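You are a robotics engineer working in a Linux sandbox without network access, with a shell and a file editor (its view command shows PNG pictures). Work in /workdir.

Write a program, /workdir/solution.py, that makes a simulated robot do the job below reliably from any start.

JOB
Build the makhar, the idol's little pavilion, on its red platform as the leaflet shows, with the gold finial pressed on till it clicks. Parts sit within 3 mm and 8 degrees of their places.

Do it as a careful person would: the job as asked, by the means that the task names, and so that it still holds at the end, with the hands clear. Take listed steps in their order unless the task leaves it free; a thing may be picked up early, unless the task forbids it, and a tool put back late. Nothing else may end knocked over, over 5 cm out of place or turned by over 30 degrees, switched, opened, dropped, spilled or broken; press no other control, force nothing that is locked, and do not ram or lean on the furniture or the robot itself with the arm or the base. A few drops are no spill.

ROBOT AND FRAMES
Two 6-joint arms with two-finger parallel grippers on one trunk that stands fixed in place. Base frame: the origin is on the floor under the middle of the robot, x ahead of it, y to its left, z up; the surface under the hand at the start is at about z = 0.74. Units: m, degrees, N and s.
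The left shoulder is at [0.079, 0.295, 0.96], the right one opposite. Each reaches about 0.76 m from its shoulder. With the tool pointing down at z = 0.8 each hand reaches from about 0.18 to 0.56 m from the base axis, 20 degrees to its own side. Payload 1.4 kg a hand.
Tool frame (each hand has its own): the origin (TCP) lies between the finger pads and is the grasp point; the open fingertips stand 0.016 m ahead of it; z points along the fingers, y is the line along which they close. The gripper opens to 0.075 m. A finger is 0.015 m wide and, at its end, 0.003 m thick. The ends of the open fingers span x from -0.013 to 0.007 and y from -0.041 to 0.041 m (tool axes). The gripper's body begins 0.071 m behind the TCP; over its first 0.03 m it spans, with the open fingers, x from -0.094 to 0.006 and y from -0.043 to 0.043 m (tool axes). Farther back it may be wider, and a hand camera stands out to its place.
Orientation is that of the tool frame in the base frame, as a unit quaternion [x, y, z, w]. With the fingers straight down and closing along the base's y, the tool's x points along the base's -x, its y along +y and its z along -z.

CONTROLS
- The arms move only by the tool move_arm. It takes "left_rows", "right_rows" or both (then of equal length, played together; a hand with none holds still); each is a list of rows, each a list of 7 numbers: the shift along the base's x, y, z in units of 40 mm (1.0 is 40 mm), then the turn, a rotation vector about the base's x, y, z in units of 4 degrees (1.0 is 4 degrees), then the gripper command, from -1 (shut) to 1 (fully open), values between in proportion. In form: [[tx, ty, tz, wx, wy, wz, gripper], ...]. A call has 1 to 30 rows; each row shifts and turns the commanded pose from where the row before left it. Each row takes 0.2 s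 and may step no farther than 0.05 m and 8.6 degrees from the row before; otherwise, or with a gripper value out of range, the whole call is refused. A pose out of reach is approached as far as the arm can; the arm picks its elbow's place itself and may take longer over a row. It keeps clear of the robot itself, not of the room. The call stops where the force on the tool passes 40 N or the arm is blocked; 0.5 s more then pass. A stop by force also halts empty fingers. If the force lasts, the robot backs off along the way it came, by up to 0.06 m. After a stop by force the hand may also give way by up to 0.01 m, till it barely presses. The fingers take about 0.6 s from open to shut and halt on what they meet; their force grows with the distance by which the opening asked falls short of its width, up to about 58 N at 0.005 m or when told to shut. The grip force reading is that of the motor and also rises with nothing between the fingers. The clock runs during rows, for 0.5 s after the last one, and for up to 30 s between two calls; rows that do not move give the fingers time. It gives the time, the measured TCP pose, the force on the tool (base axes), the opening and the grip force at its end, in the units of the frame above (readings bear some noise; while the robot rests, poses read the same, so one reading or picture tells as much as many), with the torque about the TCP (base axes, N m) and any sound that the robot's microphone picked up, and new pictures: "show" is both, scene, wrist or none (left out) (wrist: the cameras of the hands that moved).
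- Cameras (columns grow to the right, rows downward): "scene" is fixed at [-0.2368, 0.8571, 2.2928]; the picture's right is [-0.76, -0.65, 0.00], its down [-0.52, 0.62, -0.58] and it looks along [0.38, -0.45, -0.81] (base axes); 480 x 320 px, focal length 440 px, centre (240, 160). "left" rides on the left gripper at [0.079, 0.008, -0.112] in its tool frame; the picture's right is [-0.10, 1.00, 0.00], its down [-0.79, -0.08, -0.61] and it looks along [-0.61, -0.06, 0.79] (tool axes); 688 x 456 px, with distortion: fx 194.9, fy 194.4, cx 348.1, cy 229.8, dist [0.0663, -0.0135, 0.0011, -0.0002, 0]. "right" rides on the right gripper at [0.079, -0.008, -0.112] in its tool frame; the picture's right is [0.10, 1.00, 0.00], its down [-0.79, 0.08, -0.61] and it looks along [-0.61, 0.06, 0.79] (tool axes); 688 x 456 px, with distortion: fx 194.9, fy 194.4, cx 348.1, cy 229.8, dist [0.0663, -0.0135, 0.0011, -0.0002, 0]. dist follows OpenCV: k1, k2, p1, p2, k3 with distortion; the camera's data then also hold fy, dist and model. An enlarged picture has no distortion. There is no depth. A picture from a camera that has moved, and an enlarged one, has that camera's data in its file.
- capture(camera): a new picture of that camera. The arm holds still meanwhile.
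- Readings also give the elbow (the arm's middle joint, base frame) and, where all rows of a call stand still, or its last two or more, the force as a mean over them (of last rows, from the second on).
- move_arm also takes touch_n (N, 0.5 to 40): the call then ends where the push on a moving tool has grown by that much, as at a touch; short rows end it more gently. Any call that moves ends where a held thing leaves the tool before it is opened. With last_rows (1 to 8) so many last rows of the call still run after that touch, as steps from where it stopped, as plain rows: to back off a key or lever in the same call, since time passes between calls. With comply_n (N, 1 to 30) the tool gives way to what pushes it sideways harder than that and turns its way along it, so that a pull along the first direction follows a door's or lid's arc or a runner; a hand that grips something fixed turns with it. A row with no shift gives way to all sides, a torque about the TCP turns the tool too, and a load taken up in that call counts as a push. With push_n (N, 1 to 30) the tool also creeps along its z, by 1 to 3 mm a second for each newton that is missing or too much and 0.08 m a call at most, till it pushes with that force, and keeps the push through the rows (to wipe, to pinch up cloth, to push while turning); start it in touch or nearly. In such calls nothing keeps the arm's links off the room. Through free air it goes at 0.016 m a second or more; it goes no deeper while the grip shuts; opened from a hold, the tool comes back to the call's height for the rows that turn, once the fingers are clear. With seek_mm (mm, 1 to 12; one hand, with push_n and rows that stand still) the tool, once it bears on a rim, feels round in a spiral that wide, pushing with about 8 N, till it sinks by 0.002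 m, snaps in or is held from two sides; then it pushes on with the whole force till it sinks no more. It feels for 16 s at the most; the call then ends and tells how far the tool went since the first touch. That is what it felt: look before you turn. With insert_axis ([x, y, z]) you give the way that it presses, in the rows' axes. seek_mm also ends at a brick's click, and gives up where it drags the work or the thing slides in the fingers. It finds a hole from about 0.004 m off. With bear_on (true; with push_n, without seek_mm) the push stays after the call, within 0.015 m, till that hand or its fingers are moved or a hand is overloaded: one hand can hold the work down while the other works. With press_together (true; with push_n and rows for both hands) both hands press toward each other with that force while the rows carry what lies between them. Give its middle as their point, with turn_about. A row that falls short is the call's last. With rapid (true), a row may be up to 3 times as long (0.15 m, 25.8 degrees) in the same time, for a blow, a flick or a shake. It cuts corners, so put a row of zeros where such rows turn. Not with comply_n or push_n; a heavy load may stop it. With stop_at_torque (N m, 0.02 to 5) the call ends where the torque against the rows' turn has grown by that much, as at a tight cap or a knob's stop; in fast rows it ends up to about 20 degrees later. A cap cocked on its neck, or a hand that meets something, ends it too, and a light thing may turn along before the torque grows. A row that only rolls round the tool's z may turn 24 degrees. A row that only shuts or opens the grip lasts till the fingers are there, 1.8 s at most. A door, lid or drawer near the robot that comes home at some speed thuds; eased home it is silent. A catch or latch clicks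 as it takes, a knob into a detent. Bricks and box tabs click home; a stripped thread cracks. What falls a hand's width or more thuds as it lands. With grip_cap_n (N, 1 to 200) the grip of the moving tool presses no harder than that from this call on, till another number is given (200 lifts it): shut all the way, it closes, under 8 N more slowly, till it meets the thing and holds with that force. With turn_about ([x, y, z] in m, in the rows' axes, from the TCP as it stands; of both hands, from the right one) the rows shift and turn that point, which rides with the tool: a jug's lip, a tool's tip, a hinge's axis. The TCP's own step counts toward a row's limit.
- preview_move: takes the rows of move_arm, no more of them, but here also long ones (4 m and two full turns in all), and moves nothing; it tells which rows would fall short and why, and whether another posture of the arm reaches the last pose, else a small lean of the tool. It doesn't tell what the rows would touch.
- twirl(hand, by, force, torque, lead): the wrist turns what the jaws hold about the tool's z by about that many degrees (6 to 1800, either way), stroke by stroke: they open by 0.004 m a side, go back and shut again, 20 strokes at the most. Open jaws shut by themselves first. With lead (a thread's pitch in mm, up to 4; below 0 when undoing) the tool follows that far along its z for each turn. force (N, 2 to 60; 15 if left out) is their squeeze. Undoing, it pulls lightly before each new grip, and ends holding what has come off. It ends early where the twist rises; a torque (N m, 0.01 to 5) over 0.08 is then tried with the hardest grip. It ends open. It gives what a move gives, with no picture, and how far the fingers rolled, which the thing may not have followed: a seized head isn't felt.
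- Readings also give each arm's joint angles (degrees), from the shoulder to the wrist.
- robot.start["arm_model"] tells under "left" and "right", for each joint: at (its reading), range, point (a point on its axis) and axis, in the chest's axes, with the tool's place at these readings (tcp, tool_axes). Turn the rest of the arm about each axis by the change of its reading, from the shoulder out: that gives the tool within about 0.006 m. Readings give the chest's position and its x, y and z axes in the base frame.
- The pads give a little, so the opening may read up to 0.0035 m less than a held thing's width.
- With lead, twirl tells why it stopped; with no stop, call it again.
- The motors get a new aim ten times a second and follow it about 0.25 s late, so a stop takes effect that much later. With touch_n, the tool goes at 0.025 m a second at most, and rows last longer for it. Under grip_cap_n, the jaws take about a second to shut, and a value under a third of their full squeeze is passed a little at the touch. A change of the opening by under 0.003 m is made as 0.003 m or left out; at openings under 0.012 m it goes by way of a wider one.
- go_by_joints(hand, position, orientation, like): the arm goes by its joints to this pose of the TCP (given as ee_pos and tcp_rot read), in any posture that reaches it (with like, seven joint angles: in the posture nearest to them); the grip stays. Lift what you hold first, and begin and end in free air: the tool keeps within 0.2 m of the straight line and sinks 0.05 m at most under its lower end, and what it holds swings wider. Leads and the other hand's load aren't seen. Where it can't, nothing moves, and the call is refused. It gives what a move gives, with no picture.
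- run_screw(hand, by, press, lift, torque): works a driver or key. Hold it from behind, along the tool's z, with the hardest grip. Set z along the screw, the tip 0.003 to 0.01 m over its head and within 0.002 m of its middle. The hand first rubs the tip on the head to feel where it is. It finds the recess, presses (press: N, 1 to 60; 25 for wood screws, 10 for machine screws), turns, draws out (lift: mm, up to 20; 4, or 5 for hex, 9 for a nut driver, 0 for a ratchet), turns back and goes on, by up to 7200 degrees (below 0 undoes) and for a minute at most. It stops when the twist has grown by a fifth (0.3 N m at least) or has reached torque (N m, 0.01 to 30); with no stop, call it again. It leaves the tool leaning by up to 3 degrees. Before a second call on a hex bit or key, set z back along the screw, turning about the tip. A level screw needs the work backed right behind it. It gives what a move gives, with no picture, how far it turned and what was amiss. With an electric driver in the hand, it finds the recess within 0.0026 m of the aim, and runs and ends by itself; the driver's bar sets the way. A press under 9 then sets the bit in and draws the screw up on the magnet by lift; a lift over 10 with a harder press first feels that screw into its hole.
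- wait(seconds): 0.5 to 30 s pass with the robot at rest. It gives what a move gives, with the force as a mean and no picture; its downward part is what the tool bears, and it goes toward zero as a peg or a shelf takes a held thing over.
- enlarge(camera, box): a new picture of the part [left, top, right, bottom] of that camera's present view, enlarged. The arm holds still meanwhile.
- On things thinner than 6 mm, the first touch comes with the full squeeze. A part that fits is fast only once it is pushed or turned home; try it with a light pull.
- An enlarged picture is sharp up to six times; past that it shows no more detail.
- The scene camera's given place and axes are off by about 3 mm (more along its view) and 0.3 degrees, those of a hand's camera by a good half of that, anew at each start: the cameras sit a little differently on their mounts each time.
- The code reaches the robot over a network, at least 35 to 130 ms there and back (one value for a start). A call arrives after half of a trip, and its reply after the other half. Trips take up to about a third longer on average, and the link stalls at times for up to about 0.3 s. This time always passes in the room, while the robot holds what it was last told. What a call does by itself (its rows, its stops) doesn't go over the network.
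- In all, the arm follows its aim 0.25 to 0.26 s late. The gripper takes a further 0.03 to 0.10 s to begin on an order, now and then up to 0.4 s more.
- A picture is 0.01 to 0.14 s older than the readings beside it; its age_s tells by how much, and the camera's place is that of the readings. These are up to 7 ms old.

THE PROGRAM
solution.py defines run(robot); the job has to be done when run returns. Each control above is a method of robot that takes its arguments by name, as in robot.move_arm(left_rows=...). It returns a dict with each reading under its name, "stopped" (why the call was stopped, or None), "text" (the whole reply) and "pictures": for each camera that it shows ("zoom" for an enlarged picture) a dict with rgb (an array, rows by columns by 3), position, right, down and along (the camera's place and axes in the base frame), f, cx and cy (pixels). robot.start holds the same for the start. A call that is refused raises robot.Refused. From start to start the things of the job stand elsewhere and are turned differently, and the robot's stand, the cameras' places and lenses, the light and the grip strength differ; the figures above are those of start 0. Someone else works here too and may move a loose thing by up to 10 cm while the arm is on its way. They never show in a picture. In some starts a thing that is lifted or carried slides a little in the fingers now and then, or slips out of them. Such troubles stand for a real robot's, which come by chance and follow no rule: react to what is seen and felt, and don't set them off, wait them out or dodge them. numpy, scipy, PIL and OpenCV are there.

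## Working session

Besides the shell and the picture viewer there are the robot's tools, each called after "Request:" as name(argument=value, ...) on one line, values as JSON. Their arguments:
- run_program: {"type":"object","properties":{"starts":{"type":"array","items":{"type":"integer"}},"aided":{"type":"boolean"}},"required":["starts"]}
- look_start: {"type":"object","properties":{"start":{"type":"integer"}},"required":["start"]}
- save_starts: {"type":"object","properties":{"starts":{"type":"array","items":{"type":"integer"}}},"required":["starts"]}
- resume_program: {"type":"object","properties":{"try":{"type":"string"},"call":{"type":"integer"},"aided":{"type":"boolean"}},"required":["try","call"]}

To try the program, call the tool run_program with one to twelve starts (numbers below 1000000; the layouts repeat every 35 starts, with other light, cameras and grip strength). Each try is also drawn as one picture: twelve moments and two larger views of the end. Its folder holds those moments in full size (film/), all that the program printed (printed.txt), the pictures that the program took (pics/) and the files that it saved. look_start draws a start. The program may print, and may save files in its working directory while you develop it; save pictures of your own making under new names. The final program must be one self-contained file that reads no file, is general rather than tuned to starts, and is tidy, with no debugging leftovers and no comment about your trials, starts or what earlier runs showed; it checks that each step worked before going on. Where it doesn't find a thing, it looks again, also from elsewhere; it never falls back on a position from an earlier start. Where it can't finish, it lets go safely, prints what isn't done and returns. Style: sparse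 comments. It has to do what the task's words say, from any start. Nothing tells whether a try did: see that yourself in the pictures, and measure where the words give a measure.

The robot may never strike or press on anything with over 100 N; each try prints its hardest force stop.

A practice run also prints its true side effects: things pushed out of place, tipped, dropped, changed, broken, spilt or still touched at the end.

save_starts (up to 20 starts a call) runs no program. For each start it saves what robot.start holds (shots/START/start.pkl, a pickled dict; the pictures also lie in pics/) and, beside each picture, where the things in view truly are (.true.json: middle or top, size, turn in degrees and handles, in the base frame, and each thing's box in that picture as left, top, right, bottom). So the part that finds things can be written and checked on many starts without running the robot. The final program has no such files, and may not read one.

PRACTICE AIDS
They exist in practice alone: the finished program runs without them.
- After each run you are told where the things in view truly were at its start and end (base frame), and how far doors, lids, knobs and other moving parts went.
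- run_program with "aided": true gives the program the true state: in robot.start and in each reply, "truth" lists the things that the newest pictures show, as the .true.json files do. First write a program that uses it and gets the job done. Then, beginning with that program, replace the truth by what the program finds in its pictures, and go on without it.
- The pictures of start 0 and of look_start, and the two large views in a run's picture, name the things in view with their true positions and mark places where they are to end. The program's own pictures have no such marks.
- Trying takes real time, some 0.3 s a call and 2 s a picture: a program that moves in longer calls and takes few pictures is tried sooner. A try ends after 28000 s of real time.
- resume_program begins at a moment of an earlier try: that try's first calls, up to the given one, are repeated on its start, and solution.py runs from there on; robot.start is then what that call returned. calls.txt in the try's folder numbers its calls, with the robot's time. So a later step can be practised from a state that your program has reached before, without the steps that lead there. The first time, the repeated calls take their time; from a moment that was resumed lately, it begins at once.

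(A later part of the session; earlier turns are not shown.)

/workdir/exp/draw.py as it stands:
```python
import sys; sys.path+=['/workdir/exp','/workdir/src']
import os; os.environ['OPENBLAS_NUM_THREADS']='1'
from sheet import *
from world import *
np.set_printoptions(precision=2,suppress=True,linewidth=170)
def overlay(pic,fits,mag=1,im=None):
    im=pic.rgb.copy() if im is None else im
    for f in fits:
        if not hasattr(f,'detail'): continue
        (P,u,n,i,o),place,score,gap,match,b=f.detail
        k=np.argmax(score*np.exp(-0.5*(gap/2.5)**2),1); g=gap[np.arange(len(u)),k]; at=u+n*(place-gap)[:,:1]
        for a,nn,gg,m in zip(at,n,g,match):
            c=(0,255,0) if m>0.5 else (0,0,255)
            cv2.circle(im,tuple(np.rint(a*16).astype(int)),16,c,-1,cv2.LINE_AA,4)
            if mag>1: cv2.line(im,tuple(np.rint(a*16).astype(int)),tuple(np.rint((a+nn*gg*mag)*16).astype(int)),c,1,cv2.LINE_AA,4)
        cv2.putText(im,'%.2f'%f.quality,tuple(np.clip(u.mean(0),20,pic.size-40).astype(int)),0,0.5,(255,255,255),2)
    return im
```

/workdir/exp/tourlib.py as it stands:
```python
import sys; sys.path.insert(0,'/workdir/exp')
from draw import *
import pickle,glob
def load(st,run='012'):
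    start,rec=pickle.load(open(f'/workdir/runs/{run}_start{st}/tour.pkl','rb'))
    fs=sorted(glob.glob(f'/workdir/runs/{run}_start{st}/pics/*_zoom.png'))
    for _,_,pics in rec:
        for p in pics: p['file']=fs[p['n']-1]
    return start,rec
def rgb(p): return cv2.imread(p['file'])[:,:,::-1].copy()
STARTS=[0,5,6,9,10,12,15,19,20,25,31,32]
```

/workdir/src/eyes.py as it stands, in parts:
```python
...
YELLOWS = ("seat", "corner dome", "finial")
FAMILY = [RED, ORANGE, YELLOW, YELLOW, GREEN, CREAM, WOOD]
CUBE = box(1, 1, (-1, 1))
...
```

```bash
cd /workdir; cat src/world.py; cat exp/devrun.py exp/sol_dev.py exp/survey_off.py exp/plan_off.py
```

```text
from sight import *
from scipy.linalg import block_diag


def skew(p):
    return np.array([[0, -p[2], p[1]], [p[2], 0, -p[0]], [-p[1], p[0], 0]])


def about(point, R=np.eye(3)):
    """Takes a twist about `point`, in the axes R, to one about the room's origin."""
    return np.block([[R, skew(point) @ R], [np.zeros((3, 3)), R]])


def loose(shift, turn):
    """Variances of a twist from its spreads in mm and degrees."""
    return np.r_[np.broadcast_to(shift, 3) * MM, rad(np.broadcast_to(turn, 3))] ** 2


class Body:
    def __init__(self, shape, slots):
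        self.shape, self.name, self.slots = shape, shape.name, slots
        self.parent, self.local = None, np.eye(4)
        self.placed, self.hits, self.misses, self.views = False, 0, 0, []

    @property
    def T(self):
        return self.local if self.parent is None else self.parent.T @ self.local

    @property
    def centre(self):
        return apply(self.T, self.shape.centre)

    @property
    def doubtful(self):
        return self.misses > (self.name in FIXTURES and self.hits > 2) and not self.placed and self.shape.paint != WOOD

    def give(self, amount):
        """Variances of a twist that moves its outer parts by so many mm."""
        return loose(amount, min(deg(amount * MM / self.shape.radius), 10))

    def axes(self):
        return about(self.T[:3, 3], np.eye(3) if self.parent is None else self.parent.T[:3, :3])

    def twist(self, size):
        J = np.zeros((6, size)) if self.parent is None else self.parent.twist(size)
        J[:, self.slots] = self.axes()
        return J

    def nudge(self, d):
        self.local = moved(self.local, self.local[:3, 3], d)


class Hand:
    """An arm's readings and a linear model of how its true pose differs from them."""

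    # wander, joint zeros, sag, play, the arm's mount, the tool's mount
    WANDER = loose(0.6, 0.12)
    SPREAD = np.r_[WANDER, rad([0.5, 0.8, 0.8, 2.5, 2, 2]) ** 2, rad([0.35] * 5) ** 2, rad([0.04] * 6) ** 2, loose([9, 5, 4], 0.5), loose(3, 1.0)]
    USUAL = np.r_[np.zeros(12), rad([0.35, 0.15, 0.6, 0.45, 0]), rad([-0.14, -0.04, 0, -0.02, -0.08, -0.03]), np.zeros(4), rad(-0.6), np.zeros(7)]

    def __init__(self, name, slots):
        self.name, self.slots, self.base = name, slots, BASE[name]
        self.error = self.USUAL
        self.q, self.play, self.width = None, np.zeros(6), 0.075
        self.load, self.mount, self.shunned = None, None, []

    @property
    def root(self):
        return self.base + self.error[23:26]

    @property
    def camera(self):
        return self.T @ self.mount

    def take(self, reply):
        self.read = pose(reply[self.name + "_ee_pos"], Rotation.from_quat(reply[self.name + "_tcp_rot"]).as_matrix())
        self.width = reply[self.name + "_width"]
        a = reply[self.name + "_joint angles"]
        way = -1 if self.name == "left" else 1
        q = rad([way * a[0], a[1], a[3], a[4], way * (90 - a[5]), way * a[6]])
        travel = np.zeros(6) if self.q is None else q - self.q
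        self.q, self.play = q, np.clip(self.play + travel / rad(0.2), -1, 1)
        self.features = self.terms(q)
        self.nudge(0)
        return abs(travel).max()

    def terms(self, q):
        elbow, wrist, hub, p, R = frames(self.base, q)
        side = np.array([-np.sin(q[0]), np.cos(q[0]), 0])
        axes = np.array([UP, side, side, side, unit(np.cross(hub - wrist, side)), R[:, 2]])
        pivots = np.array([self.base, self.base + SHOULDER * np.cross(side, UP), elbow, wrist, hub, hub])
        J = np.vstack([np.cross(axes, p - pivots).T, axes.T])
        palm = hub + 0.07 * R[:, 2] + 0.01 * R[:, 0]
        weights = np.array([palm, (palm + wrist + elbow) / 3, (palm + wrist) / 2, palm, palm, palm])
        load = (np.cross(weights - pivots, -UP) * axes).sum(1) / [1, 0.3, 0.3, 0.15, 0.1, 0.05]
        return np.hstack([np.eye(6), J, (J * load)[:, 1:], J * self.play, about(self.base - p), about(np.zeros(3), R)])

    def nudge(self, d):
        self.error = self.error + d
        self.T = moved(self.read, self.read[:3, 3], self.features @ self.error)

    def joints_for(self, T):
        """The joint readings at which the tool truly has the pose T."""
        q, read = self.q, T
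        for base in (self.root, self.base, self.base, self.base):
            found = joints(base, read, stretch=True)
            q = np.clip(found, LOW, HIGH)
            read = read @ inv(moved(read, read[:3, 3], self.terms(found) @ self.error)) @ T
        return q

    def twist(self, size):
        J = np.zeros((6, size))
        J[:, self.slots] = about(self.T[:3, 3]) @ self.features
        return J

    def pieces(self):
        return [(PALM, self.T)] + [(FINGERS[way], self.T @ pose([0, way * self.width / 2, 0])) for way in (-1, 1)]


class World:
    """A Kalman filter over the errors of both arms and the poses of all things."""

    def __init__(self):
        self.cov, self.bodies, self.spare = np.zeros((0, 0)), [], []
        self.hands = {name: Hand(name, self.grow(Hand.SPREAD)) for name in HANDS}

    def grow(self, variances):
        n = len(self.cov)
        self.cov = np.pad(self.cov, (0, len(variances)))
        slots = np.arange(n, len(self.cov))
        self.cov[slots, slots] = variances
        return slots

    def add(self, name, T, variances, parent=None):
        body = Body(SHAPES[name], self.spare.pop() if self.spare else self.grow(variances))
        self.bodies.append(body)
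        self.put(body, T, variances, parent)
        return body

    def forget(self, body, heir=None):
        for other in self.bodies:
            if other.parent is body:
                other.parent = heir
        self.bodies.remove(body)
        self.spare.append(body.slots)

    def named(self, *names):
        return [b for b in self.bodies if b.name in names]

    def things(self, *without):
        return [(b.shape, b.T) for b in self.bodies if b not in without] + [(TRUNK, np.eye(4))]

    def other(self, hand):
        return next(h for h in self.hands.values() if h is not hand)

    def put(self, body, T, variances, parent=None):
        body.parent, body.local = parent, T if parent is None else inv(parent.T) @ T
        self.cov[body.slots] = self.cov[:, body.slots] = 0
        self.cov[body.slots, body.slots] = variances

    def attach(self, body, parent):
        """Lets a body ride on another body, a hand or (None) the table from now on."""
        n, T = len(self.cov), body.T
        J = body.twist(n) - (0 if parent is None else parent.twist(n))
        body.parent, body.local = parent, T if parent is None else inv(parent.T) @ T
        change = np.eye(n)
        change[body.slots] = np.linalg.solve(body.axes(), J)
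        self.cov = change @ self.cov @ change.T

    def loosen(self, body, variances, frame=None):
        A = np.eye(6) if frame is None else np.linalg.solve(body.axes(), about(frame[:3, 3], frame[:3, :3]))
        self.cov[np.ix_(body.slots, body.slots)] += (A * variances) @ A.T

    def take(self, reply):
        for hand in self.hands.values():
            travel = hand.take(reply)
            keep = np.exp(-travel / rad(25)) * (0.97 if travel > rad(0.15) else 0.998)
            s = hand.slots[:6]
            self.cov[s] *= keep
            self.cov[:, s] *= keep
            self.cov[s, s] += (1 - keep ** 2) * Hand.WANDER
            hand.error[:6] *= keep
            hand.nudge(0)

    def relative(self, body, other, centre):
        n = len(self.cov)
        return about(-centre) @ (body.twist(n) - (0 if other is None else other.twist(n)))

    def spread(self, body, other=None, centre=None):
        H = self.relative(body, other, body.centre if centre is None else centre)
        return H @ self.cov @ H.T

    def measure(self, body, other, T, info, centre=None):
        """Takes in that `body` was found at T, as seen from `other` where that is believed to be."""
        seen = T if other is None else inv(other.T) @ T
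        centre = body.centre if centre is None else centre
        total = np.zeros(len(self.cov))
        for _ in range(3):
            H = self.relative(body, other, centre)
            gain = self.cov @ H.T @ np.linalg.solve(np.eye(6) + info @ H @ self.cov @ H.T, info)
            step = gain @ (difference(body.T, centre, seen if other is None else other.T @ seen) + H @ total) - total
            total += step
            for thing in self.bodies + list(self.hands.values()):
                thing.nudge(step[thing.slots])
            if abs(step).max() < 0.004:
                break
        self.cov -= gain @ H @ self.cov
        self.cov = (self.cov + self.cov.T) / 2

    def screens(self, hand, point, *without):
        """All that can hide something at `point` from a hand's camera."""
        things = self.things(*without, *[b for b in self.under(point) if b.name != "rack" and not any(w.parent for w in without)])
        for h in self.hands.values():
            things += h.pieces() + ([] if h is hand else [(STALK, h.T)])
        return things

    def sighted(self, body, hand, fit):
        """Takes in a fit. Its distance is only as good as the part's size is known."""
        ray = np.r_[body.centre - hand.camera[:3, 3], 0, 0, 0] * 0.1 * MM / body.shape.radius
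        noise = np.outer(ray, ray) + np.diag(body.give(1.2 if body.shape.paint == WOOD else 0.1) * [1, 1, 1, 4, 4, 4])
        info = np.linalg.solve(np.eye(6) + fit.info @ noise, fit.info)
        d = difference(body.T, body.centre, fit.T)
        for amount in (0.4, 0.8, 1.5, 3, 6, 12):
            if d @ np.linalg.solve(np.eye(6) + info @ self.spread(body, hand), info @ d) < 22:
                break
            self.shake(body, amount)
            self.cov[hand.slots[:6], hand.slots[:6]] += 0.4 * Hand.WANDER * (body.parent is not hand)
            fit.shaken = amount  # dev
        self.measure(body, hand, fit.T, info)
        body.hits, body.misses = body.hits + 1, 0

    def shake(self, body, amount):
        """Allows for a body having moved by about so many mm."""
        if isinstance(body.parent, Hand):
            self.loosen(body, body.give(amount) * [1, 0.02, 1, 0.05, 1, 0.05], body.parent.T)
        else:
            self.loosen(body, body.give(amount) * ([1, 1, 0, 0, 0, 1] if body.name in FIXTURES else 1), pose(body.centre))

    def clamp(self, body, hand, spot, axis):
        """Takes in that the fingers have centred a body at `spot` and lined up its `axis`."""
        self.shake(body, 1)
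        self.attach(body, hand)
        hand.load, line = body, hand.T[:3, 1]
        self.loosen(body, loose([0, 3, 0], [3, 0, 3]), pose(spot, hand.T[:3, :3]))
        if body.shape.round or body.name == "roof":
            axis = unit(np.cross(np.cross(body.T[:3, 2], line), body.T[:3, 2]))
        d = np.r_[(hand.T[:3, 3] - spot) @ line * line, np.cross(axis, line)]
        across = np.outer(line, line)
        info = block_diag(across / (0.25 * MM) ** 2, (np.eye(3) - across) / rad(3 if "dome" in body.name or body.name == "finial" else 0.6) ** 2)
        self.measure(body, hand, moved(body.T, spot, d), info, spot)

    def track(self, picture, hand, body):
        """Fits a body where it's believed to be, and farther round if that fails."""
        picture.T, keep, best = hand.camera, np.eye(6), None
        keep[3:, 3:] -= np.outer(body.T[:3, 2], body.T[:3, 2]) * body.shape.round
        spread, screens = self.spread(body, hand), self.screens(hand, body.centre, body)
        for amount, doubt in ((0.3, 0), (2, 0.08), (6, 0.13)):
            fit = picture.fit(body.shape, body.T, keep @ (spread + np.diag(body.give(amount))) @ keep, screens)
            taken = any(norm(apply(fit.T, body.shape.centre) - b.centre) < 0.012 for b in self.named(body.name) if b is not body)
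            fit.worth = fit.quality - doubt * (1 + (body.placed or body.name == "platform")) - 0.002 * fit.surprise - taken
            best = fit if best is None or fit.worth > best.worth and fit.count > 0.7 * best.count else best
            if best.worth > 0.68 or best.count < 30:
                break
        best.good = bool(best.worth > 0.52)
        if best.good:
            self.sighted(body, hand, best)
        return best

    def under(self, point):
        flat = [b for b in self.named("platform", "rack", "board", "roof") if b.T[2, 3] < max(TABLE + 0.03, point[2] * b.placed)]
        return [b for b in flat if (abs(apply(inv(b.T), point)) < b.shape.solids[0].hi)[:2].all()]

    def ground(self, point, *without):
        return max([b.T[2, 3] + b.shape.solids[0].hi[2] for b in self.under(point) if b not in without] + [TABLE])

    def rest(self, body):
        """Takes in that a body lies still on its ground, if that agrees with what was seen."""
        if body.shape.round:
            body.local = body.local @ pose(yaw=np.arctan2(body.T[2, 1], body.T[2, 0]))
        middle, noise = apply(body.T, body.shape.middle), loose(0.5, 0.7)[2:5]
        spread = self.spread(body, None, middle)[2:5, 2:5] + np.diag(noise)
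        for T in (T @ turn(UP, angle) for T in body.shape.rests for angle in (0, 180)):
            up = body.T[:3, :3] @ T[2, :3]
            d = np.r_[0, 0, self.ground(middle, body) + apply(T, body.shape.middle)[2] - middle[2], np.cross(up, UP)]
            if up[2] > 0 and d[2:5] @ np.linalg.solve(spread, d[2:5]) < 16:
                return self.measure(body, None, moved(body.T, middle, d), np.diag(np.r_[0, 0, 1 / noise, 0]), middle)
"""development wrapper: logs, overlays, checkpoints"""
import sys,os,pickle,time,traceback,shutil
os.environ['OPENBLAS_NUM_THREADS']='1'
def main(robot,resume=None,stop=None,hook=None):
    shutil.copytree('/workdir/src','src',ignore=shutil.ignore_patterns('__pycache__'))
    sys.path[:0]=[os.path.abspath('src'),'/workdir/exp']
    import job,draw
    from job import note,keep
    note.file=open('out.txt','w'); os.mkdir('k'); keep.folder='k'; t=time.time()
    class Stop(Exception): pass
    def checkpoint(B,name,*more):
        n=note.calls+keep.shots; r=B.arms.robot; recent=B.eyes.recent
        B.arms.robot=B.eyes.robot=None; B.eyes.recent=[]
        pickle.dump((B,note.calls,keep.shots,more),open(f'cp{n}.pkl','wb'))
        B.arms.robot=B.eyes.robot=r; B.eyes.recent=recent
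        note('CHECKPOINT',name,'real %d cpu %d sim %d'%(time.time()-t,time.process_time(),B.arms.reply['time_s']))
        if name==stop or os.path.exists('/workdir/STOP') or os.path.exists('STOP'): raise Stop
    job.Builder.checkpoint=checkpoint; more=()
    ev=open('events.pkl','wb'); depth=[0]
    def enc(W,v):
        if isinstance(v,job.Body): return ('body',int(v.slots[0]))
        if isinstance(v,job.Hand): return ('hand',v.name)
        if isinstance(v,job.Picture): return ('pic',v.number,v.f,v.c)
        if isinstance(v,dict): return ('val',{k:x for k,x in v.items() if k!='pictures'})
        return ('val',v)
    def wrap(name):
        f=getattr(job.World,name)
        def g(W,*a):
            if not depth[0]: pickle.dump((note.calls+keep.shots,name,[enc(W,v) for v in a]),ev); ev.flush()
            depth[0]+=1
            try: return f(W,*a)
            finally: depth[0]-=1
        setattr(job.World,name,g)
    for name in 'take track attach shake clamp rest add forget put measure loosen'.split(): wrap(name)
    if resume:
        B,note.calls,keep.shots,more=pickle.load(open(resume,'rb')); B.arms.robot=B.eyes.robot=robot
    else: B=job.Builder(robot)
    try: hook(B,job,*more) if hook else B.run() if hasattr(B,'run') else B.build()
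    except Stop: pass
    except Exception: note('CRASH',traceback.format_exc()); print(traceback.format_exc()[-80:])
    import resource
    note('END placed',sum(g.part is not None for g in B.goals),'real %d cpu %d sim %d mem %d'%(time.time()-t,time.process_time(),B.arms.reply['time_s'],resource.getrusage(0).ru_maxrss/1024))
    pickle.dump(keep.log,open('keep.pkl','wb'))
import sys
sys.path.insert(0,'/workdir/exp')
import devrun
def run(robot):
    devrun.main(robot)
import sys,time; sys.path.insert(0,'/workdir/exp')
from tourlib import *
from eyes import *
import json
class Fake:
    def __init__(s,st): s.start,s.rec=load(st); s.at={}; s.n=0; s.state=dict(s.start); s.cache={}; s.t=0
    def enlarge(s,camera,box):
        t0=time.time(); s.n+=1; pics=s.rec[s.at[camera]][2]; L=s.start['pictures'][camera]
        K=np.array([[L['f'],0,L['cx']],[0,L['fy'],L['cy']],[0,0,1]])
        c=cv2.undistortPoints(np.array([[[box[0],(box[1]+box[3])/2]],[[box[2],(box[1]+box[3])/2]],[[(box[0]+box[2])/2,box[1]]],[[(box[0]+box[2])/2,box[3]]]],float),K,np.array(L['dist']))[:,0]
        f=min(600,688/(c[1,0]-c[0,0])); cx=344-(c[0,0]+c[1,0])/2*f; cy=226-(c[2,1]+c[3,1])/2*f; out=np.zeros((452,688,3),'u1')
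        for p in pics[:1 if f<300 else 7]:
            if p['n'] not in s.cache: s.cache[p['n']]=rgb(p)
            a=f/p['f']; M=np.array([[a,0,cx-.5-a*(p['cx']-.5)],[0,a,cy-.5-a*(p['cy']-.5)]])
            im=cv2.warpAffine(s.cache[p['n']],M,(688,452),flags=cv2.INTER_CUBIC,borderMode=cv2.BORDER_REPLICATE)
            m=cv2.warpAffine(np.ones(s.cache[p['n']].shape[:2],'u1'),M,(688,452),flags=cv2.INTER_NEAREST)>0
            out[m]=im[m]
        s.t+=time.time()-t0
        return {'pictures':{'zoom':{**pics[0],'rgb':out,'f':f,'cx':cx,'cy':cy}}}
def one(st):
    os.system(f'rm -rf /tmp/s{st}; mkdir /tmp/s{st}'); keep.folder=f'/tmp/s{st}'; keep.n=0; note.file=open(f'/tmp/s{st}/out.txt','w')
    R=Fake(st); W=World(); A=Arms(R,W); E=Eyes(A)
    def go(h,T):
        k=int(np.argmin([norm(T-t) for t in E.tour(h)]))+6*(h.name=='right'); R.at[h.name]=k; R.cache={}; A.reply=R.rec[k][1]; W.take(A.reply)
    A.go=go; t=time.time(); E.survey()
    truth=json.load(open(f'/workdir/shots/{st}/pics/000_scene.true.json'))['things']; err=[]
    for b in W.bodies:
        if b.parent is None and b.name not in FIXTURES: W.rest(b)
    pairs=[(x,min(bs,key=lambda b:norm(b.centre-x['centre']))) for x in truth for bs in [[b for b in W.bodies if x['name'].endswith(b.name)]] if bs]
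    P=np.array([x['centre'] for x,b in pairs]); Q=np.array([b.centre for x,b in pairs]); ok=norm(P-Q-np.median(P-Q,0),axis=1)<.012
    r=Rotation.align_vectors(P[ok]-P[ok].mean(0),Q[ok]-Q[ok].mean(0))[0]; e=norm(r.apply(Q-Q[ok].mean(0))+P[ok].mean(0)-P,axis=1)*1000
    print(st,'views',max(R.at.values()),'calls',R.n,'cpu %.0f'%(time.time()-t-R.t),'missing',E.missing(),'extra',[n for n in KIT if len(W.named(n))>KIT[n]],'weak',[(b.name,b.hits,b.misses) for b in W.bodies if b.hits<2 or b.misses],'err med %.1f'%np.median(e),[(b.name,round(v)) for (x,b),v in zip(pairs,e) if v>2.5])
    print('    ',' '.join('%s(%d,%d,%d t%d)'%(b.name[:3],*(b.centre*1000-[0,0,740]),deg(np.arccos(np.clip(b.T[2,2],-1,1)))) for b in W.named('corner dome','finial','seat','green dome','orange dome')))
    pickle.dump(([(b.name,b.T,b.parent is not None) for b in W.bodies],[h.error for h in W.hands.values()]),open(f'/workdir/exp/lay{st}.pkl','wb'))
if __name__=='__main__':
    for st in (map(int,sys.argv[1:]) if sys.argv[1:] else STARTS): one(st)
import sys,time,pickle; sys.path[:0]=['/workdir/exp','/workdir/src']
from plans import *
class R: start=pickle.load(open('/workdir/shots/0/start.pkl','rb'))
def world(st):
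    W=World(); A=Arms(R,W); f=f'/workdir/runs/014_start{st}/lay.pkl' if st in(6,15,25) else f'/workdir/exp/lay{st}.pkl'
    L,errs=pickle.load(open(f,'rb'))
    for h,e in zip(W.hands.values(),errs): h.error=e; h.nudge(0)
    fins=sorted([T[1,3] for n,T,_ in L if n=='finial'])
    for n,T,_ in L:
        if n=='finial' and T[1,3]>fins[0]:
            n='corner dome'; c=apply(T,SHAPES[n].middle); g=W.ground(c); k=0 if T[2,2]>.7 else 3
            T=pose([*c[:2],g],yaw=np.arctan2(T[1,2],T[0,2]))@SHAPES[n].rests[k]
        if n=='seat' and T[2,2]<0: T=T@pose([0,0,.018])@turn(X,180)
        W.add(n,T,loose(1,1))
    return W,A
def lean(T): return round(deg(np.arccos(-T[2,2])))
def one(st,shift=None):
    W,A=world(st); P=Planner(A); plat=W.named('platform')[0]; out=[]; t0=time.time()
    if shift is not None: plat.local=shifted(plat.local,shift)
    for name,places,z,yaw,depth in STEPS:
        goals=sorted([Goal(name,at,z,yaw,depth) for at in places],key=lambda g:-(plat.T@g.local)[0,3]-.3*(plat.T@g.local)[1,3]*(-1 if 'dome' in name else 1))
        for g in goals:
            free=sorted([b for b in W.named(name) if not b.placed],key=lambda b:b.T[2,2]<.7)
            if not free: out.append(name[:3]+' none'); continue
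            part=free[0]; t=time.time(); cost,first=P.from_rest(part,P.target(g,plat.T))
            cost>1.8 and out.append('%s %.1f %s'%(name[:3],cost,'+'.join(('A' if a.site.kind=='air' else '')+a.hand[0].upper()+'%d/%d'%(lean(a.tool),lean(b.tool)) for a,b in P.legs))+(' %ds'%(time.time()-t) if time.time()-t>3 else ''))
            part.local=plat.T@g.local; part.placed=True
    print(st,plat.T[:2,3].round(2),'%ds'%(time.time()-t0),' | '.join(out),flush=True)
if __name__=='__main__':
    for st in map(int,sys.argv[1:]): one(st)
```

```bash
cd /workdir; export OPENBLAS_NUM_THREADS=1; (timeout 500 python exp/plan_off.py 0 5 9 12 19 20 > /tmp/p1.txt 2>&1 &) ; timeout 500 python exp/plan_off.py 6 10 15 25 31 32 > /tmp/p2.txt 2>&1; sleep 20; cat /tmp/p1.txt /tmp/p2.txt
```

```text
0 [0.49 0.07] 1s fin 5.7 L30/7+L23/90
5 [ 0.43 -0.11] 1s cor 2.0 L45/45 | cor 4.8 L4/15+R45/45
9 [0.49 0.07] 5s rai 5.1 L38/30 | bea 4.0 AL48/60 | arc 2.0 R53/53 | arc 2.4 R23/90 | cor 6.1 L30/30+R22/67 | fin 9.5 L45/37+R23/90
12 [0.47 0.01] 4s arc 5.2 AL60/45 | arc 2.3 R8/90 | cor 4.1 L52/38+R30/30 | cor 4.7 L1/15+R45/45 | cor 8.1 L46/45+R27/68
19 [ 0.52 -0.09] 3s arc 5.7 AL65/60 | cor 2.9 L15/15+R30/30 | cor 6.2 L31/30+L15/75 | cor 5.8 L45/45+R45/45 | gre 3.7 L8/8+R38/37
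20 [0.56 0.11] 2s bac inf  | arc 6.8 AL90/90 | arc 5.2 AL48/38 | cor 1.8 L52/52 | cor 2.9 L45/45
6 [ 0.46 -0.04] 5s cor 2.9 L52/52 | cor 5.3 L12/30+L22/67 | fin inf 
10 [ 0.47 -0.06] 4s gre 1.9 L37/37 | fin inf  3s
15 [ 0.47 -0.01] 1s rai 3.1 L32/30 | cor 2.6 L44/45 | fin 2.1 L32/52
25 [0.49 0.03] 1s arc 4.7 AL60/68 | cor 2.2 L46/45
31 [ 0.47 -0.05] 1s cor 3.8 L38/38+R30/30
32 [0.52 0.01] 1s rai 3.5 L44/45 | cor 2.3 L52/53 | cor 4.4 L43/45
```

```bash
cd /workdir; cat src/reach.py
```

```text
from world import *
from scipy.spatial import cKDTree

TIP, OPEN, FAR = 0.016, 0.075, 0.04


def finger_balls():
    z, back, front, thick = np.array([(-64, -92, 7, 22.5), (-52, -92, 7, 22.5), (-38, -58, 7, 17), (-11, -29, 6, 7.3), (16, -6.3, 6, 2.7)]).T
    balls = []
    for at in (14.3, 10.5, 6, 1, -5, -12, -20, -30, -42, -55):
        r = max(np.interp(at, z, thick) / 2, 1.7)
        a, b = np.interp(at, z, back) + r, np.interp(at, z, front) - r
        balls += [(x, r, at, r) for x in np.linspace(a, b, 2 + int((b - a) / max(5.5, 1.5 * r)))]
    return np.array(balls)


FINGER = finger_balls()
HOUSING = ([(x, y, -84, 25) for x in (-78, -55, -33, -10) for y in (-28, 0, 28)] + [(-44, 0, z, 36) for z in (-122, -147, -172)]
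           + [(x, 0, -122, 13) for x in (5, 25, 45, 62)] + [(87, y, -122, 24) for y in (-7, 7)])
TOOL = np.vstack([FINGER, FINGER * [1, -1, 1, 1], HOUSING]) * MM
JAW = np.r_[np.ones(len(FINGER)), -np.ones(len(FINGER)), np.zeros(len(HOUSING))]
TIPS = np.flatnonzero(TOOL[:, 2] > -0.015)
RIM = ConvexHull(TOOL[:, :3]).vertices


def tool_balls(width):
    balls = np.broadcast_to(TOOL, np.shape(width) + TOOL.shape).copy()
    balls[..., 1] += np.multiply.outer(width, JAW) / 2
    return balls


def carry(balls, T):
    centres = balls[..., :3] @ np.swapaxes(T[..., :3, :3], -1, -2) + T[..., None, :3, 3]
    return np.concatenate([centres, np.broadcast_to(balls[..., 3:], centres.shape[:-1] + (1,))], -1)


def arm_balls(base, q, on_tool):
    """Balls (centre, radius) that cover an arm and what its tool carries, for rows of joint angles."""
    elbow, wrist, hub, p, R = frames(base, q)
    motor = unit(np.cross(hub - wrist, np.stack([-np.sin(q[..., 0]), np.cos(q[..., 0]), 0 * q[..., 0]], -1)))
    links = [(hub + 0.035 * motor, 0.038), (hub + 0.072 * motor, 0.042), ((hub + wrist) / 2 + 0.05 * motor, 0.04), (wrist, 0.048)]
    links += [(wrist + t * (elbow - wrist), 0.045) for t in (0.2, 0.4, 0.6, 0.8, 1)] + [(0.75 * elbow + 0.25 * base, 0.05)]
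    links = np.stack([np.concatenate([c, np.full_like(c[..., :1], r)], -1) for c, r in links], -2)
    return np.concatenate([carry(on_tool, pose(p, R)), links], -2)


@lru_cache(None)
def part_balls(shape):
    points = np.vstack([shape.ridges[:, :3]] + [r * spokes(8) + z * UP for r, z in shape.flanks[:, :2]])
    if shape.name in ("roof", "platform", "back panel"):
        inner = np.stack(grid(*[np.linspace(a + MM, b - MM, 2 + int((b - a) / 0.012)) for a, b in zip(shape.solids[0].lo, shape.solids[0].hi)]), 1)
        points = np.vstack([points, inner[gaps(np.pad(inner, ((0, 0), (0, 1))), [(shape, np.eye(4))], floor=-1) < 0]])
    keep = np.unique(points // max(0.005, shape.radius / 10), axis=0, return_index=True)[1]
    return np.pad(points[keep], ((0, 0), (0, 1)))


def gaps(balls, things, others=None, floor=TABLE):
    """How far each ball is from the table, from things (shape, pose) and from other balls, up to FAR."""
    centres, radii = balls[..., :3].reshape(-1, 3), balls[..., 3].ravel()
    gap = np.minimum(centres[:, 2] - floor - radii, FAR)
    lo, hi = centres.min(0) - 2.3 * FAR, centres.max(0) + 2.3 * FAR

    def outside(points, bounds):
        d = np.maximum(np.maximum(bounds.lo - points, points - bounds.hi), 0)
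        return np.sqrt(np.einsum("ij,ij->i", d, d))

    for shape, T in things:
        middle = apply(T, shape.centre)
        if (middle + shape.radius < lo).any() or (middle - shape.radius > hi).any():
            continue
        local = (centres - T[:3, 3]) @ T[:3, :3]
        near = np.flatnonzero(outside(local, shape) - radii < gap)
        for solid in shape.solids if len(near) else ():
            bound = outside(local[near], solid)
            close = bound - radii[near] < gap[near]
            k = near[close]
            depth = (local[k] @ solid.planes[:, :3].T + solid.planes[:, 3]).max(1)
            gap[k] = np.minimum(gap[k], np.where(bound[close] > 0, np.maximum(depth, bound[close]), depth) - radii[k])
    if others is not None:
        others = others[((others[:, :3] > lo - 0.05) & (others[:, :3] < hi + 0.05)).all(1)]
        sizes = np.digitize(others[:, 3], [0.005, 0.015, 0.03])
        for alike in (others[sizes == size] for size in set(sizes)):
            distance, k = cKDTree(alike[:, :3]).query(centres)
            gap = np.minimum(gap, distance - alike[k, 3] - radii)
    return gap.reshape(balls.shape[:-1])


def strain(q):
    """A cost that grows towards the joints' ends and the stretched elbow."""
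    room = np.nan_to_num(deg(np.minimum(q - LOW, HIGH - q)), nan=-9) - [0, 0, 9, 0, 6, 0]
    cost = (ramp(room, np.array([20, 20, 40, 15, 30, 15]), 2) ** 2 * [1, 1, 2.5, 1, 1.5, 1]).sum(-1)
    return np.where(room.min(-1) > 2, cost + 0.1 * np.nan_to_num(q[..., 4] ** 2 + 0.3 * q[..., 5] ** 2), np.inf)


def line(axis, values, z=0):
    return [v * axis + z * UP for v in values]


# closing line, width, contact points, how far the tips reach past them
GRIPS = {
    "platform": [(axis, 10, [(*PEG_AT, DECK + 6.5)], [3, 4.5]) for axis in (X, Y, -X, -Y)],
    "seat": [(Y, 52, line(UP, (9, 12)), [6, 9]), (UP, 18, [(17, 0, 9)], [6]), (-UP, 18, [(17, 0, 9)], [6])],
    "railing": [(Y, 6, [(0, 0, 42), (-18, 0, 36), (18, 0, 36)], [9]), (X, 64, [(0, y, 34) for y in (-1, 1)], [2.5, 6])],
    "back panel": [(Y, 6, [(0, 0, 104), (0, 0, 88), (-30, 0, 92), (30, 0, 92), (-38, 0, 62), (38, 0, 62)], [10])],
    "pillar": [(Y, 17, line(UP, (45, 63, 80, 96, 112)), [7, 12]), (Y, 7, line(UP, [178]), [10])],
    "beam": [(Y, 22, line(X, (-36, -18, 0, 18, 36), 6), [4, 9]), (UP, 12, line(X, (-25, 0, 25), 6), [8]), (-UP, 12, line(X, (-25, 0, 25), 6), [8])],
    "arch": [(Y, 22, line(X, (-50, -25, 0, 25, 50), 6), [4, 9])]
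    + [(way * UP, 12, [(x, y, 6) for x, y in ((-35, 9.5), (0, 9.5), (35, 9.5), (-82, 5), (82, 5))], [5.5]) for way in (-1, 1)],
    "roof": [(axis, width, line(UP, z), depths) for axis in spokes(24)[:12] for width, z, depths in ((50, [18], [7]), (8, [48, 66], [10]))],
    "corner dome": [(Y, 24, line(UP, (8, 11)), [5.5, 9])],
    "orange dome": [(Y, 58, line(UP, (7, 10)), [5, 8])],
    "green dome": [(Y, 38, line(UP, (6.5, 9)), [4.5, 7.5])],
    "finial": [(Y, 22, line(UP, (9, 12)), [5.5, 9])],
}


def symmetries(shape):
    n = 24 if shape.round else {"seat": 4, "platform": 1}.get(shape.name, 2)
    return turn(UP, np.arange(n) * 360 / n)


class Grasps:
    """Tool poses in a part's frame, with the width held, the opening to come with and a cost."""

    def __init__(self, tools, contacts, widths, costs):
        self.tools, self.contacts, self.widths, self.costs = map(np.array, (tools, contacts, widths, costs))
        self.openings = np.minimum(self.widths + 0.013, OPEN)


@lru_cache(None)
def grasps_of(shape):
    found = []
    for axis, width, contacts, depths in GRIPS[shape.name]:
        first = X if axis[2] else UP
        around = turn(axis, np.arange(0, 360, 7.5)) @ pose(R=np.stack([np.cross(axis, first), axis, first], 1))
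        for contact, depth in [(np.array(c) * MM, d * MM) for c in contacts for d in depths]:
            tools = pose(contact) @ around @ pose([0.003, 0, depth - TIP])
            clear = gaps(carry(tool_balls(width * MM + 0.002), tools), [(shape, np.eye(4))], floor=-1)
            cost = 12 * norm(contact - shape.centre) + 0.6 * ramp(depth, 0.009, 0.003) + ramp(clear[:, JAW == 0].min(1), 0.012, 0) ** 2
            found += [(T, contact, width * MM, c + abs(axis[2]) + (width in (7, 8))) for T, c, d in zip(tools, cost, clear.min(1)) if d > 0]
    return Grasps(*zip(*found))


class Site:
    """A pose at which a part is taken or left, and what that costs with each hand, grasp and symmetry."""

    def __init__(self, kind, T, rise, cost=0.0, skew=0.0):
        self.kind, self.T, self.rise, self.extra, self.skew = kind, T, rise, cost, skew
        self.hands, self.others, self.giver = HANDS, None, None

    def for_hand(self, name):
        site = Site(self.kind, self.T, self.rise)
        site.hands = [name]
        return site

    def tools(self, g, s):
        lean = pose([0, 0, 0.008]) @ turn(X, self.skew) @ pose([0, 0, -0.008])
        return self.turned[s] @ (self.grasps.tools @ lean)[g]

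    def stages(self, tools):
        """The tool at the part, lifted with it, and drawn back from it."""
        return tools, shifted(tools, self.rise * UP), shifted(tools, -FAR * tools[..., :3, 2])

    def rate(self, shape, grasps, hands):
        """Costs by reach and by earlier failures. They can only grow in `check`."""
        self.grasps, self.roots = grasps, [hand.root for hand in hands]
        self.turned = self.T @ symmetries(shape)
        g, s = grid(np.arange(len(grasps.costs)), np.arange(len(self.turned)))
        tools = self.tools(g, s)
        keep = (tools[:, 2, :3] @ TOOL[RIM, :3].T + tools[:, 2, 3:] - TOOL[RIM, 3]).min(1) > TABLE
        self.cost = np.full((2, len(grasps.costs), len(self.turned)), np.inf, np.float32)
        self.checked = np.zeros(self.cost.shape, bool)
        for h in map(HANDS.index, self.hands):
            k, cost = np.flatnonzero(keep), np.zeros(len(g))
            for stage, weight in zip(self.stages(tools), (0.6, 0.25, 0.15)):
                cost[k] += weight * strain(joints(self.roots[h], stage[k]))
                k = k[cost[k] < np.inf]
            for T in hands[h].shunned:
                cost[k] += 2 * ramp(norm((tools[k] - T) * [1, 1, 1, 12], axis=(1, 2)), 0.9, 0.2)
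            self.cost[h, g[k], s[k]] = cost[k]
        return self

    def check(self, h, g, s, things):
        base, widths = self.roots[h], self.grasps.openings[g]
        at, lifted, back = self.stages(self.tools(g, s))
        q = joints(base, np.stack([at, (at + back) / 2, back, (at + lifted) / 2, lifted]))
        gap = gaps(arm_balls(base, np.nan_to_num(q), tool_balls(widths)), things, self.others).min(0)
        tips, rest = gap[:, TIPS].min(1), np.delete(gap, TIPS, 1).min(1)
        cost = ramp(tips, 0.003, 0.0005) + 1.5 * ramp(rest, 0.012, 0.001) ** 2
        self.cost[h, g, s] += np.where((tips > 0.0004) & (rest > 0.001), cost, np.inf)
        self.checked[h, g, s] = True

    def settle(self, h, g, value, things):
        """True once the best option for this hand and grasp is checked; else checks the most promising ones."""
        if self.checked[h, g, self.cost[h, g].argmin()]:
            return True
        total = np.where(self.checked[h], np.inf, self.cost[h] + value[:, None])
        total[g, self.cost[h, g].argmin()] = -1
        k = np.argsort(total, None)[:24]
        self.check(h, *np.unravel_index(k[total.ravel()[k] < np.inf], total.shape), things)
        return False


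class Move:
    def __init__(self, site, h, g):
        s = site.cost[h, g].argmin()
        self.site, self.hand, self.tool, self.T = site, HANDS[h], site.tools(g, s), site.turned[s]
        self.width, self.opening = site.grasps.widths[g], site.grasps.openings[g]
        self.contact, self.axis = site.grasps.contacts[g], site.grasps.tools[g, :3, 1]


def cheapest_chain(layers, things, limit=np.inf):
    """The cheapest way through one site of each layer: its cost and a (take, leave) pair of moves per leg."""
    costs = layers[0][0].grasps.costs if all(layers) else None
    best = [np.array([site.cost.min(2) for site in layer]) for layer in layers]
    for _ in range(400 * all(layers)):
        reached, held = np.array([site.extra for site in layers[0]]), []
        for k in range(1, len(layers)):
            taken = reached[:, None, None] + best[k - 1] + costs
            left = taken.min(0) + best[k]
            held.append((taken, left))
            reached = left.min((1, 2)) + [site.extra for site in layers[k]]
        if not reached.min() < limit:
            break
        j, legs, sure = reached.argmin(), [], True
        for k in range(len(layers) - 1, 0, -1):
            taken, left = held[k - 1]
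            h, g = np.unravel_index(left[j].argmin(), left[j].shape)
            i = taken[:, h, g].argmin()
            for level, index, value in ((k, j, taken[:, h].min(0)), (k - 1, i, best[k][:, h].min(0) + costs)):
                site = layers[level][index]
                sure &= site.settle(h, g, value, things)
                stale, best[level][index] = best[level][index, h, g], site.cost.min(2)
                sure &= stale == best[level][index, h, g]
            legs.insert(0, (Move(layers[k - 1][i], h, g), Move(layers[k][j], h, g)))
            j = i
        if sure:
            return reached.min(), legs
    return np.inf, []


class Route:
    """Finds a way in joint space for one arm with what it carries."""

    LEVERS = np.array([0.5, 0.5, 0.4, 0.28, 0.24, 0.14])

    def __init__(self, base, on_tool, things, others):
        self.base, self.on_tool, self.things, self.others, self.care = base, on_tool, things, others, 1.0

    def gaps(self, q):
        balls = arm_balls(self.base, q, self.on_tool)
        return gaps(balls, self.things, self.others), balls[..., :3]

    def length(self, a, b):
        return norm((a - b) * self.LEVERS, axis=-1)

    def free(self, q):
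        gap, centres = self.gaps(q)
        need = 0.022
        for end_gap, end in zip(*self.ends):
            need = np.minimum(need, np.minimum(0.8 * end_gap, end_gap - MM) + 0.12 * np.maximum(norm(centres - end, axis=-1) - 0.01, 0))
        return (gap >= np.minimum(need, np.maximum(self.care * need, 0.004))).all(-1)

    def joined(self, a, b):
        q = np.linspace(a, b, 3 + int(self.length(a, b) / 0.014))[1:]
        return self.free(q[::5]).all() and self.free(q).all()

    def find(self, start, goal, random, rounds=120):
        self.ends = self.gaps(np.array([start, goal]))
        if self.joined(start, goal):
            return [start, goal]
        trees = [[[start]], [[goal]]]
        for attempt in range(rounds):
            mine, other = trees[attempt % 2], trees[1 - attempt % 2]
            path = mine[random.integers(len(mine))]
            T = forward(self.base, path[-1])
            inward = unit((self.base - T[:3, 3]) * [1, 1, 0])
            q = joints(self.base, shifted(T, random.uniform(0, 0.12) * UP + random.uniform(0, 0.1) * inward - random.uniform(0, 0.05) * T[:3, 2]))
            if attempt > 5 and random.random() < 0.6 or strain(q) == np.inf:
                q = path[-1] + random.random(6) * (other[0][0] - path[-1]) * random.random() + random.normal(0, 0.05, 6) / self.LEVERS
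            if strain(q) == np.inf or not self.free(q[None]).all() or not self.joined(path[-1], q):
                continue
            mine.append(path + [q])
            for rest in sorted(other, key=lambda p: self.length(p[-1], q))[:3]:
                if self.joined(q, rest[-1]):
                    return self.shorten((mine[-1] + rest[::-1])[::-1 if attempt % 2 else 1])
        return None

    def shorten(self, path):
        k = 1
        while k < len(path) - 1:
            if self.joined(path[k - 1], path[k + 1]):
                del path[k]
            else:
                k += 1
        return path
```

```bash
cd /workdir; export OPENBLAS_NUM_THREADS=1; sed -i 's/E.survey()/E.survey(set(KIT))/; s/^    pickle.dump((\[(b.name/    0 and pickle.dump(([(b.name/' exp/survey_off.py; grep STARTS exp/tourlib.py; (timeout 550 python exp/survey_off.py 0 5 9 10 > /tmp/p1.txt 2>&1 &) ; timeout 550 python exp/survey_off.py 12 19 20 31 32 > /tmp/p2.txt 2>&1; sleep 5; cat /tmp/p1.txt /tmp/p2.txt
```

```text
STARTS=[0,5,6,9,10,12,15,19,20,25,31,32]
Traceback (most recent call last):
  File "/workdir/exp/survey_off.py", line 36, in <module>
    for st in (map(int,sys.argv[1:]) if sys.argv[1:] else STARTS): one(st)
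                                                                   ~~~^^^^
  File "/workdir/exp/survey_off.py", line 25, in one
    A.go=go; t=time.time(); E.survey(set(KIT))
                            ~~~~~~~~^^^^^^^^^^
  File "/workdir/src/eyes.py", line 294, in survey
    self.search(hand)
    ~~~~~~~~~~~^^^^^^
  File "/workdir/src/eyes.py", line 276, in search
    for spot, area in self.blobs(hand, paint, level)[:9] if set(names) & set(self.missing()) else ():
                      ~~~~~~~~~~^^^^^^^^^^^^^^^^^^^^
  File "/workdir/src/eyes.py", line 167, in blobs
    if z.min() > 0.01 and (FAMILY[solid.paint] == paint or solid.paint == CREAM and paint in (YELLOW, RED)):
                           ~~~~~~^^^^^^^^^^^^^
IndexError: list index out of range
Traceback (most recent call last):
  File "/workdir/exp/survey_off.py", line 36, in <module>
    for st in (map(int,sys.argv[1:]) if sys.argv[1:] else STARTS): one(st)
                                                                   ~~~^^^^
  File "/workdir/exp/survey_off.py", line 25, in one
    A.go=go; t=time.time(); E.survey(set(KIT))
                            ~~~~~~~~^^^^^^^^^^
  File "/workdir/src/eyes.py", line 294, in survey
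    self.search(hand)
    ~~~~~~~~~~~^^^^^^
  File "/workdir/src/eyes.py", line 276, in search
    for spot, area in self.blobs(hand, paint, level)[:9] if set(names) & set(self.missing()) else ():
                      ~~~~~~~~~~^^^^^^^^^^^^^^^^^^^^
  File "/workdir/src/eyes.py", line 167, in blobs
    if z.min() > 0.01 and (FAMILY[solid.paint] == paint or solid.paint == CREAM and paint in (YELLOW, RED)):
                           ~~~~~~^^^^^^^^^^^^^
IndexError: list index out of range
```

```bash
cd /workdir; export OPENBLAS_NUM_THREADS=1; sed -i 's/^FAMILY = \[RED, ORANGE, YELLOW, YELLOW, GREEN, CREAM, WOOD\]/FAMILY = [RED, ORANGE, YELLOW, YELLOW, GREEN, CREAM, WOOD, HOLE, BLACK]/' src/eyes.py; (timeout 550 python exp/survey_off.py 0 5 9 10 > /tmp/p1.txt 2>&1 &) ; timeout 550 python exp/survey_off.py 12 19 20 31 32 > /tmp/p2.txt 2>&1; sleep 5; cat /tmp/p1.txt /tmp/p2.txt; python -m pyflakes src/*.py 2>/dev/null | grep -v "may be undefined\|unable to detect" | head
```

```text
0 views 7 calls 80 cpu 7 missing [] extra [] weak [('leaflet', 0, 0)] err med 0.7 []
     ora(361,325,23 t0) gre(456,549,11 t0) sea(320,242,21 t179) cor(468,475,27 t0) cor(343,468,27 t0) cor(684,301,16 t0) cor(519,520,15 t0) fin(360,153,10 t89)
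5 views 11 calls 104 cpu 6 missing ['corner dome'] extra ['finial'] weak [('leaflet', 0, 0)] err med 0.4 [('corner dome', 133)]
     ora(304,170,24 t0) gre(406,401,11 t0) sea(269,82,20 t0) fin(349,90,22 t90) cor(557,292,28 t0) fin(322,296,31 t21) cor(437,378,9 t109) fin(304,361,16 t14)
9 views 7 calls 82 cpu 9 missing [] extra [] weak [('leaflet', 0, 0)] err med 0.6 []
     ora(425,321,23 t0) gre(425,396,23 t0) sea(366,243,19 t160) fin(494,220,22 t89) cor(589,445,27 t0) cor(407,469,27 t0) cor(386,544,16 t0) cor(656,157,16 t0)
10 views 11 calls 99 cpu 6 missing ['corner dome'] extra ['finial'] weak [('leaflet', 0, 0)] err med 0.5 []
     ora(359,215,24 t0) gre(345,426,10 t0) sea(294,124,18 t157) fin(354,284,32 t17) cor(473,447,15 t0) fin(498,57,8 t112) cor(682,205,15 t0) cor(532,410,16 t0)
12 views 9 calls 94 cpu 11 missing [] extra [] weak [('leaflet', 0, 0)] err med 0.7 []
     ora(409,276,24 t0) gre(409,351,23 t0) sea(400,190,21 t179) fin(479,235,22 t89) cor(482,342,28 t0) cor(458,471,15 t0) cor(322,377,9 t109) cor(719,412,11 t90)
19 views 7 calls 81 cpu 8 missing [] extra [] weak [('leaflet', 0, 0)] err med 0.6 []
     ora(363,177,23 t0) gre(394,409,10 t0) sea(353,92,21 t179) cor(407,300,28 t0) fin(439,63,22 t89) cor(423,387,11 t90) cor(700,241,16 t0) cor(275,376,12 t89)
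20 views 11 calls 114 cpu 14 missing ['corner dome'] extra ['finial'] weak [('leaflet', 0, 0)] err med 0.5 [('corner dome', 69)]
     ora(414,376,23 t0) gre(413,451,22 t0) sea(404,291,20 t179) cor(485,472,27 t0) cor(386,515,28 t0) fin(422,135,11 t89) cor(705,494,16 t0) fin(380,585,19 t1)
31 views 7 calls 81 cpu 8 missing [] extra [] weak [('leaflet', 0, 0)] err med 0.5 []
     ora(364,228,24 t0) gre(364,303,22 t0) sea(354,143,21 t179) cor(468,363,27 t0) fin(440,110,22 t89) cor(451,447,10 t109) cor(673,276,16 t0) cor(374,438,15 t0)
32 views 7 calls 78 cpu 8 missing [] extra [] weak [('leaflet', 0, 0)] err med 0.5 []
     ora(363,286,24 t0) gre(408,510,10 t0) sea(354,201,21 t179) cor(418,358,27 t0) cor(469,416,27 t0) cor(314,368,27 t0) fin(376,26,10 t89) cor(693,376,15 t0)
```

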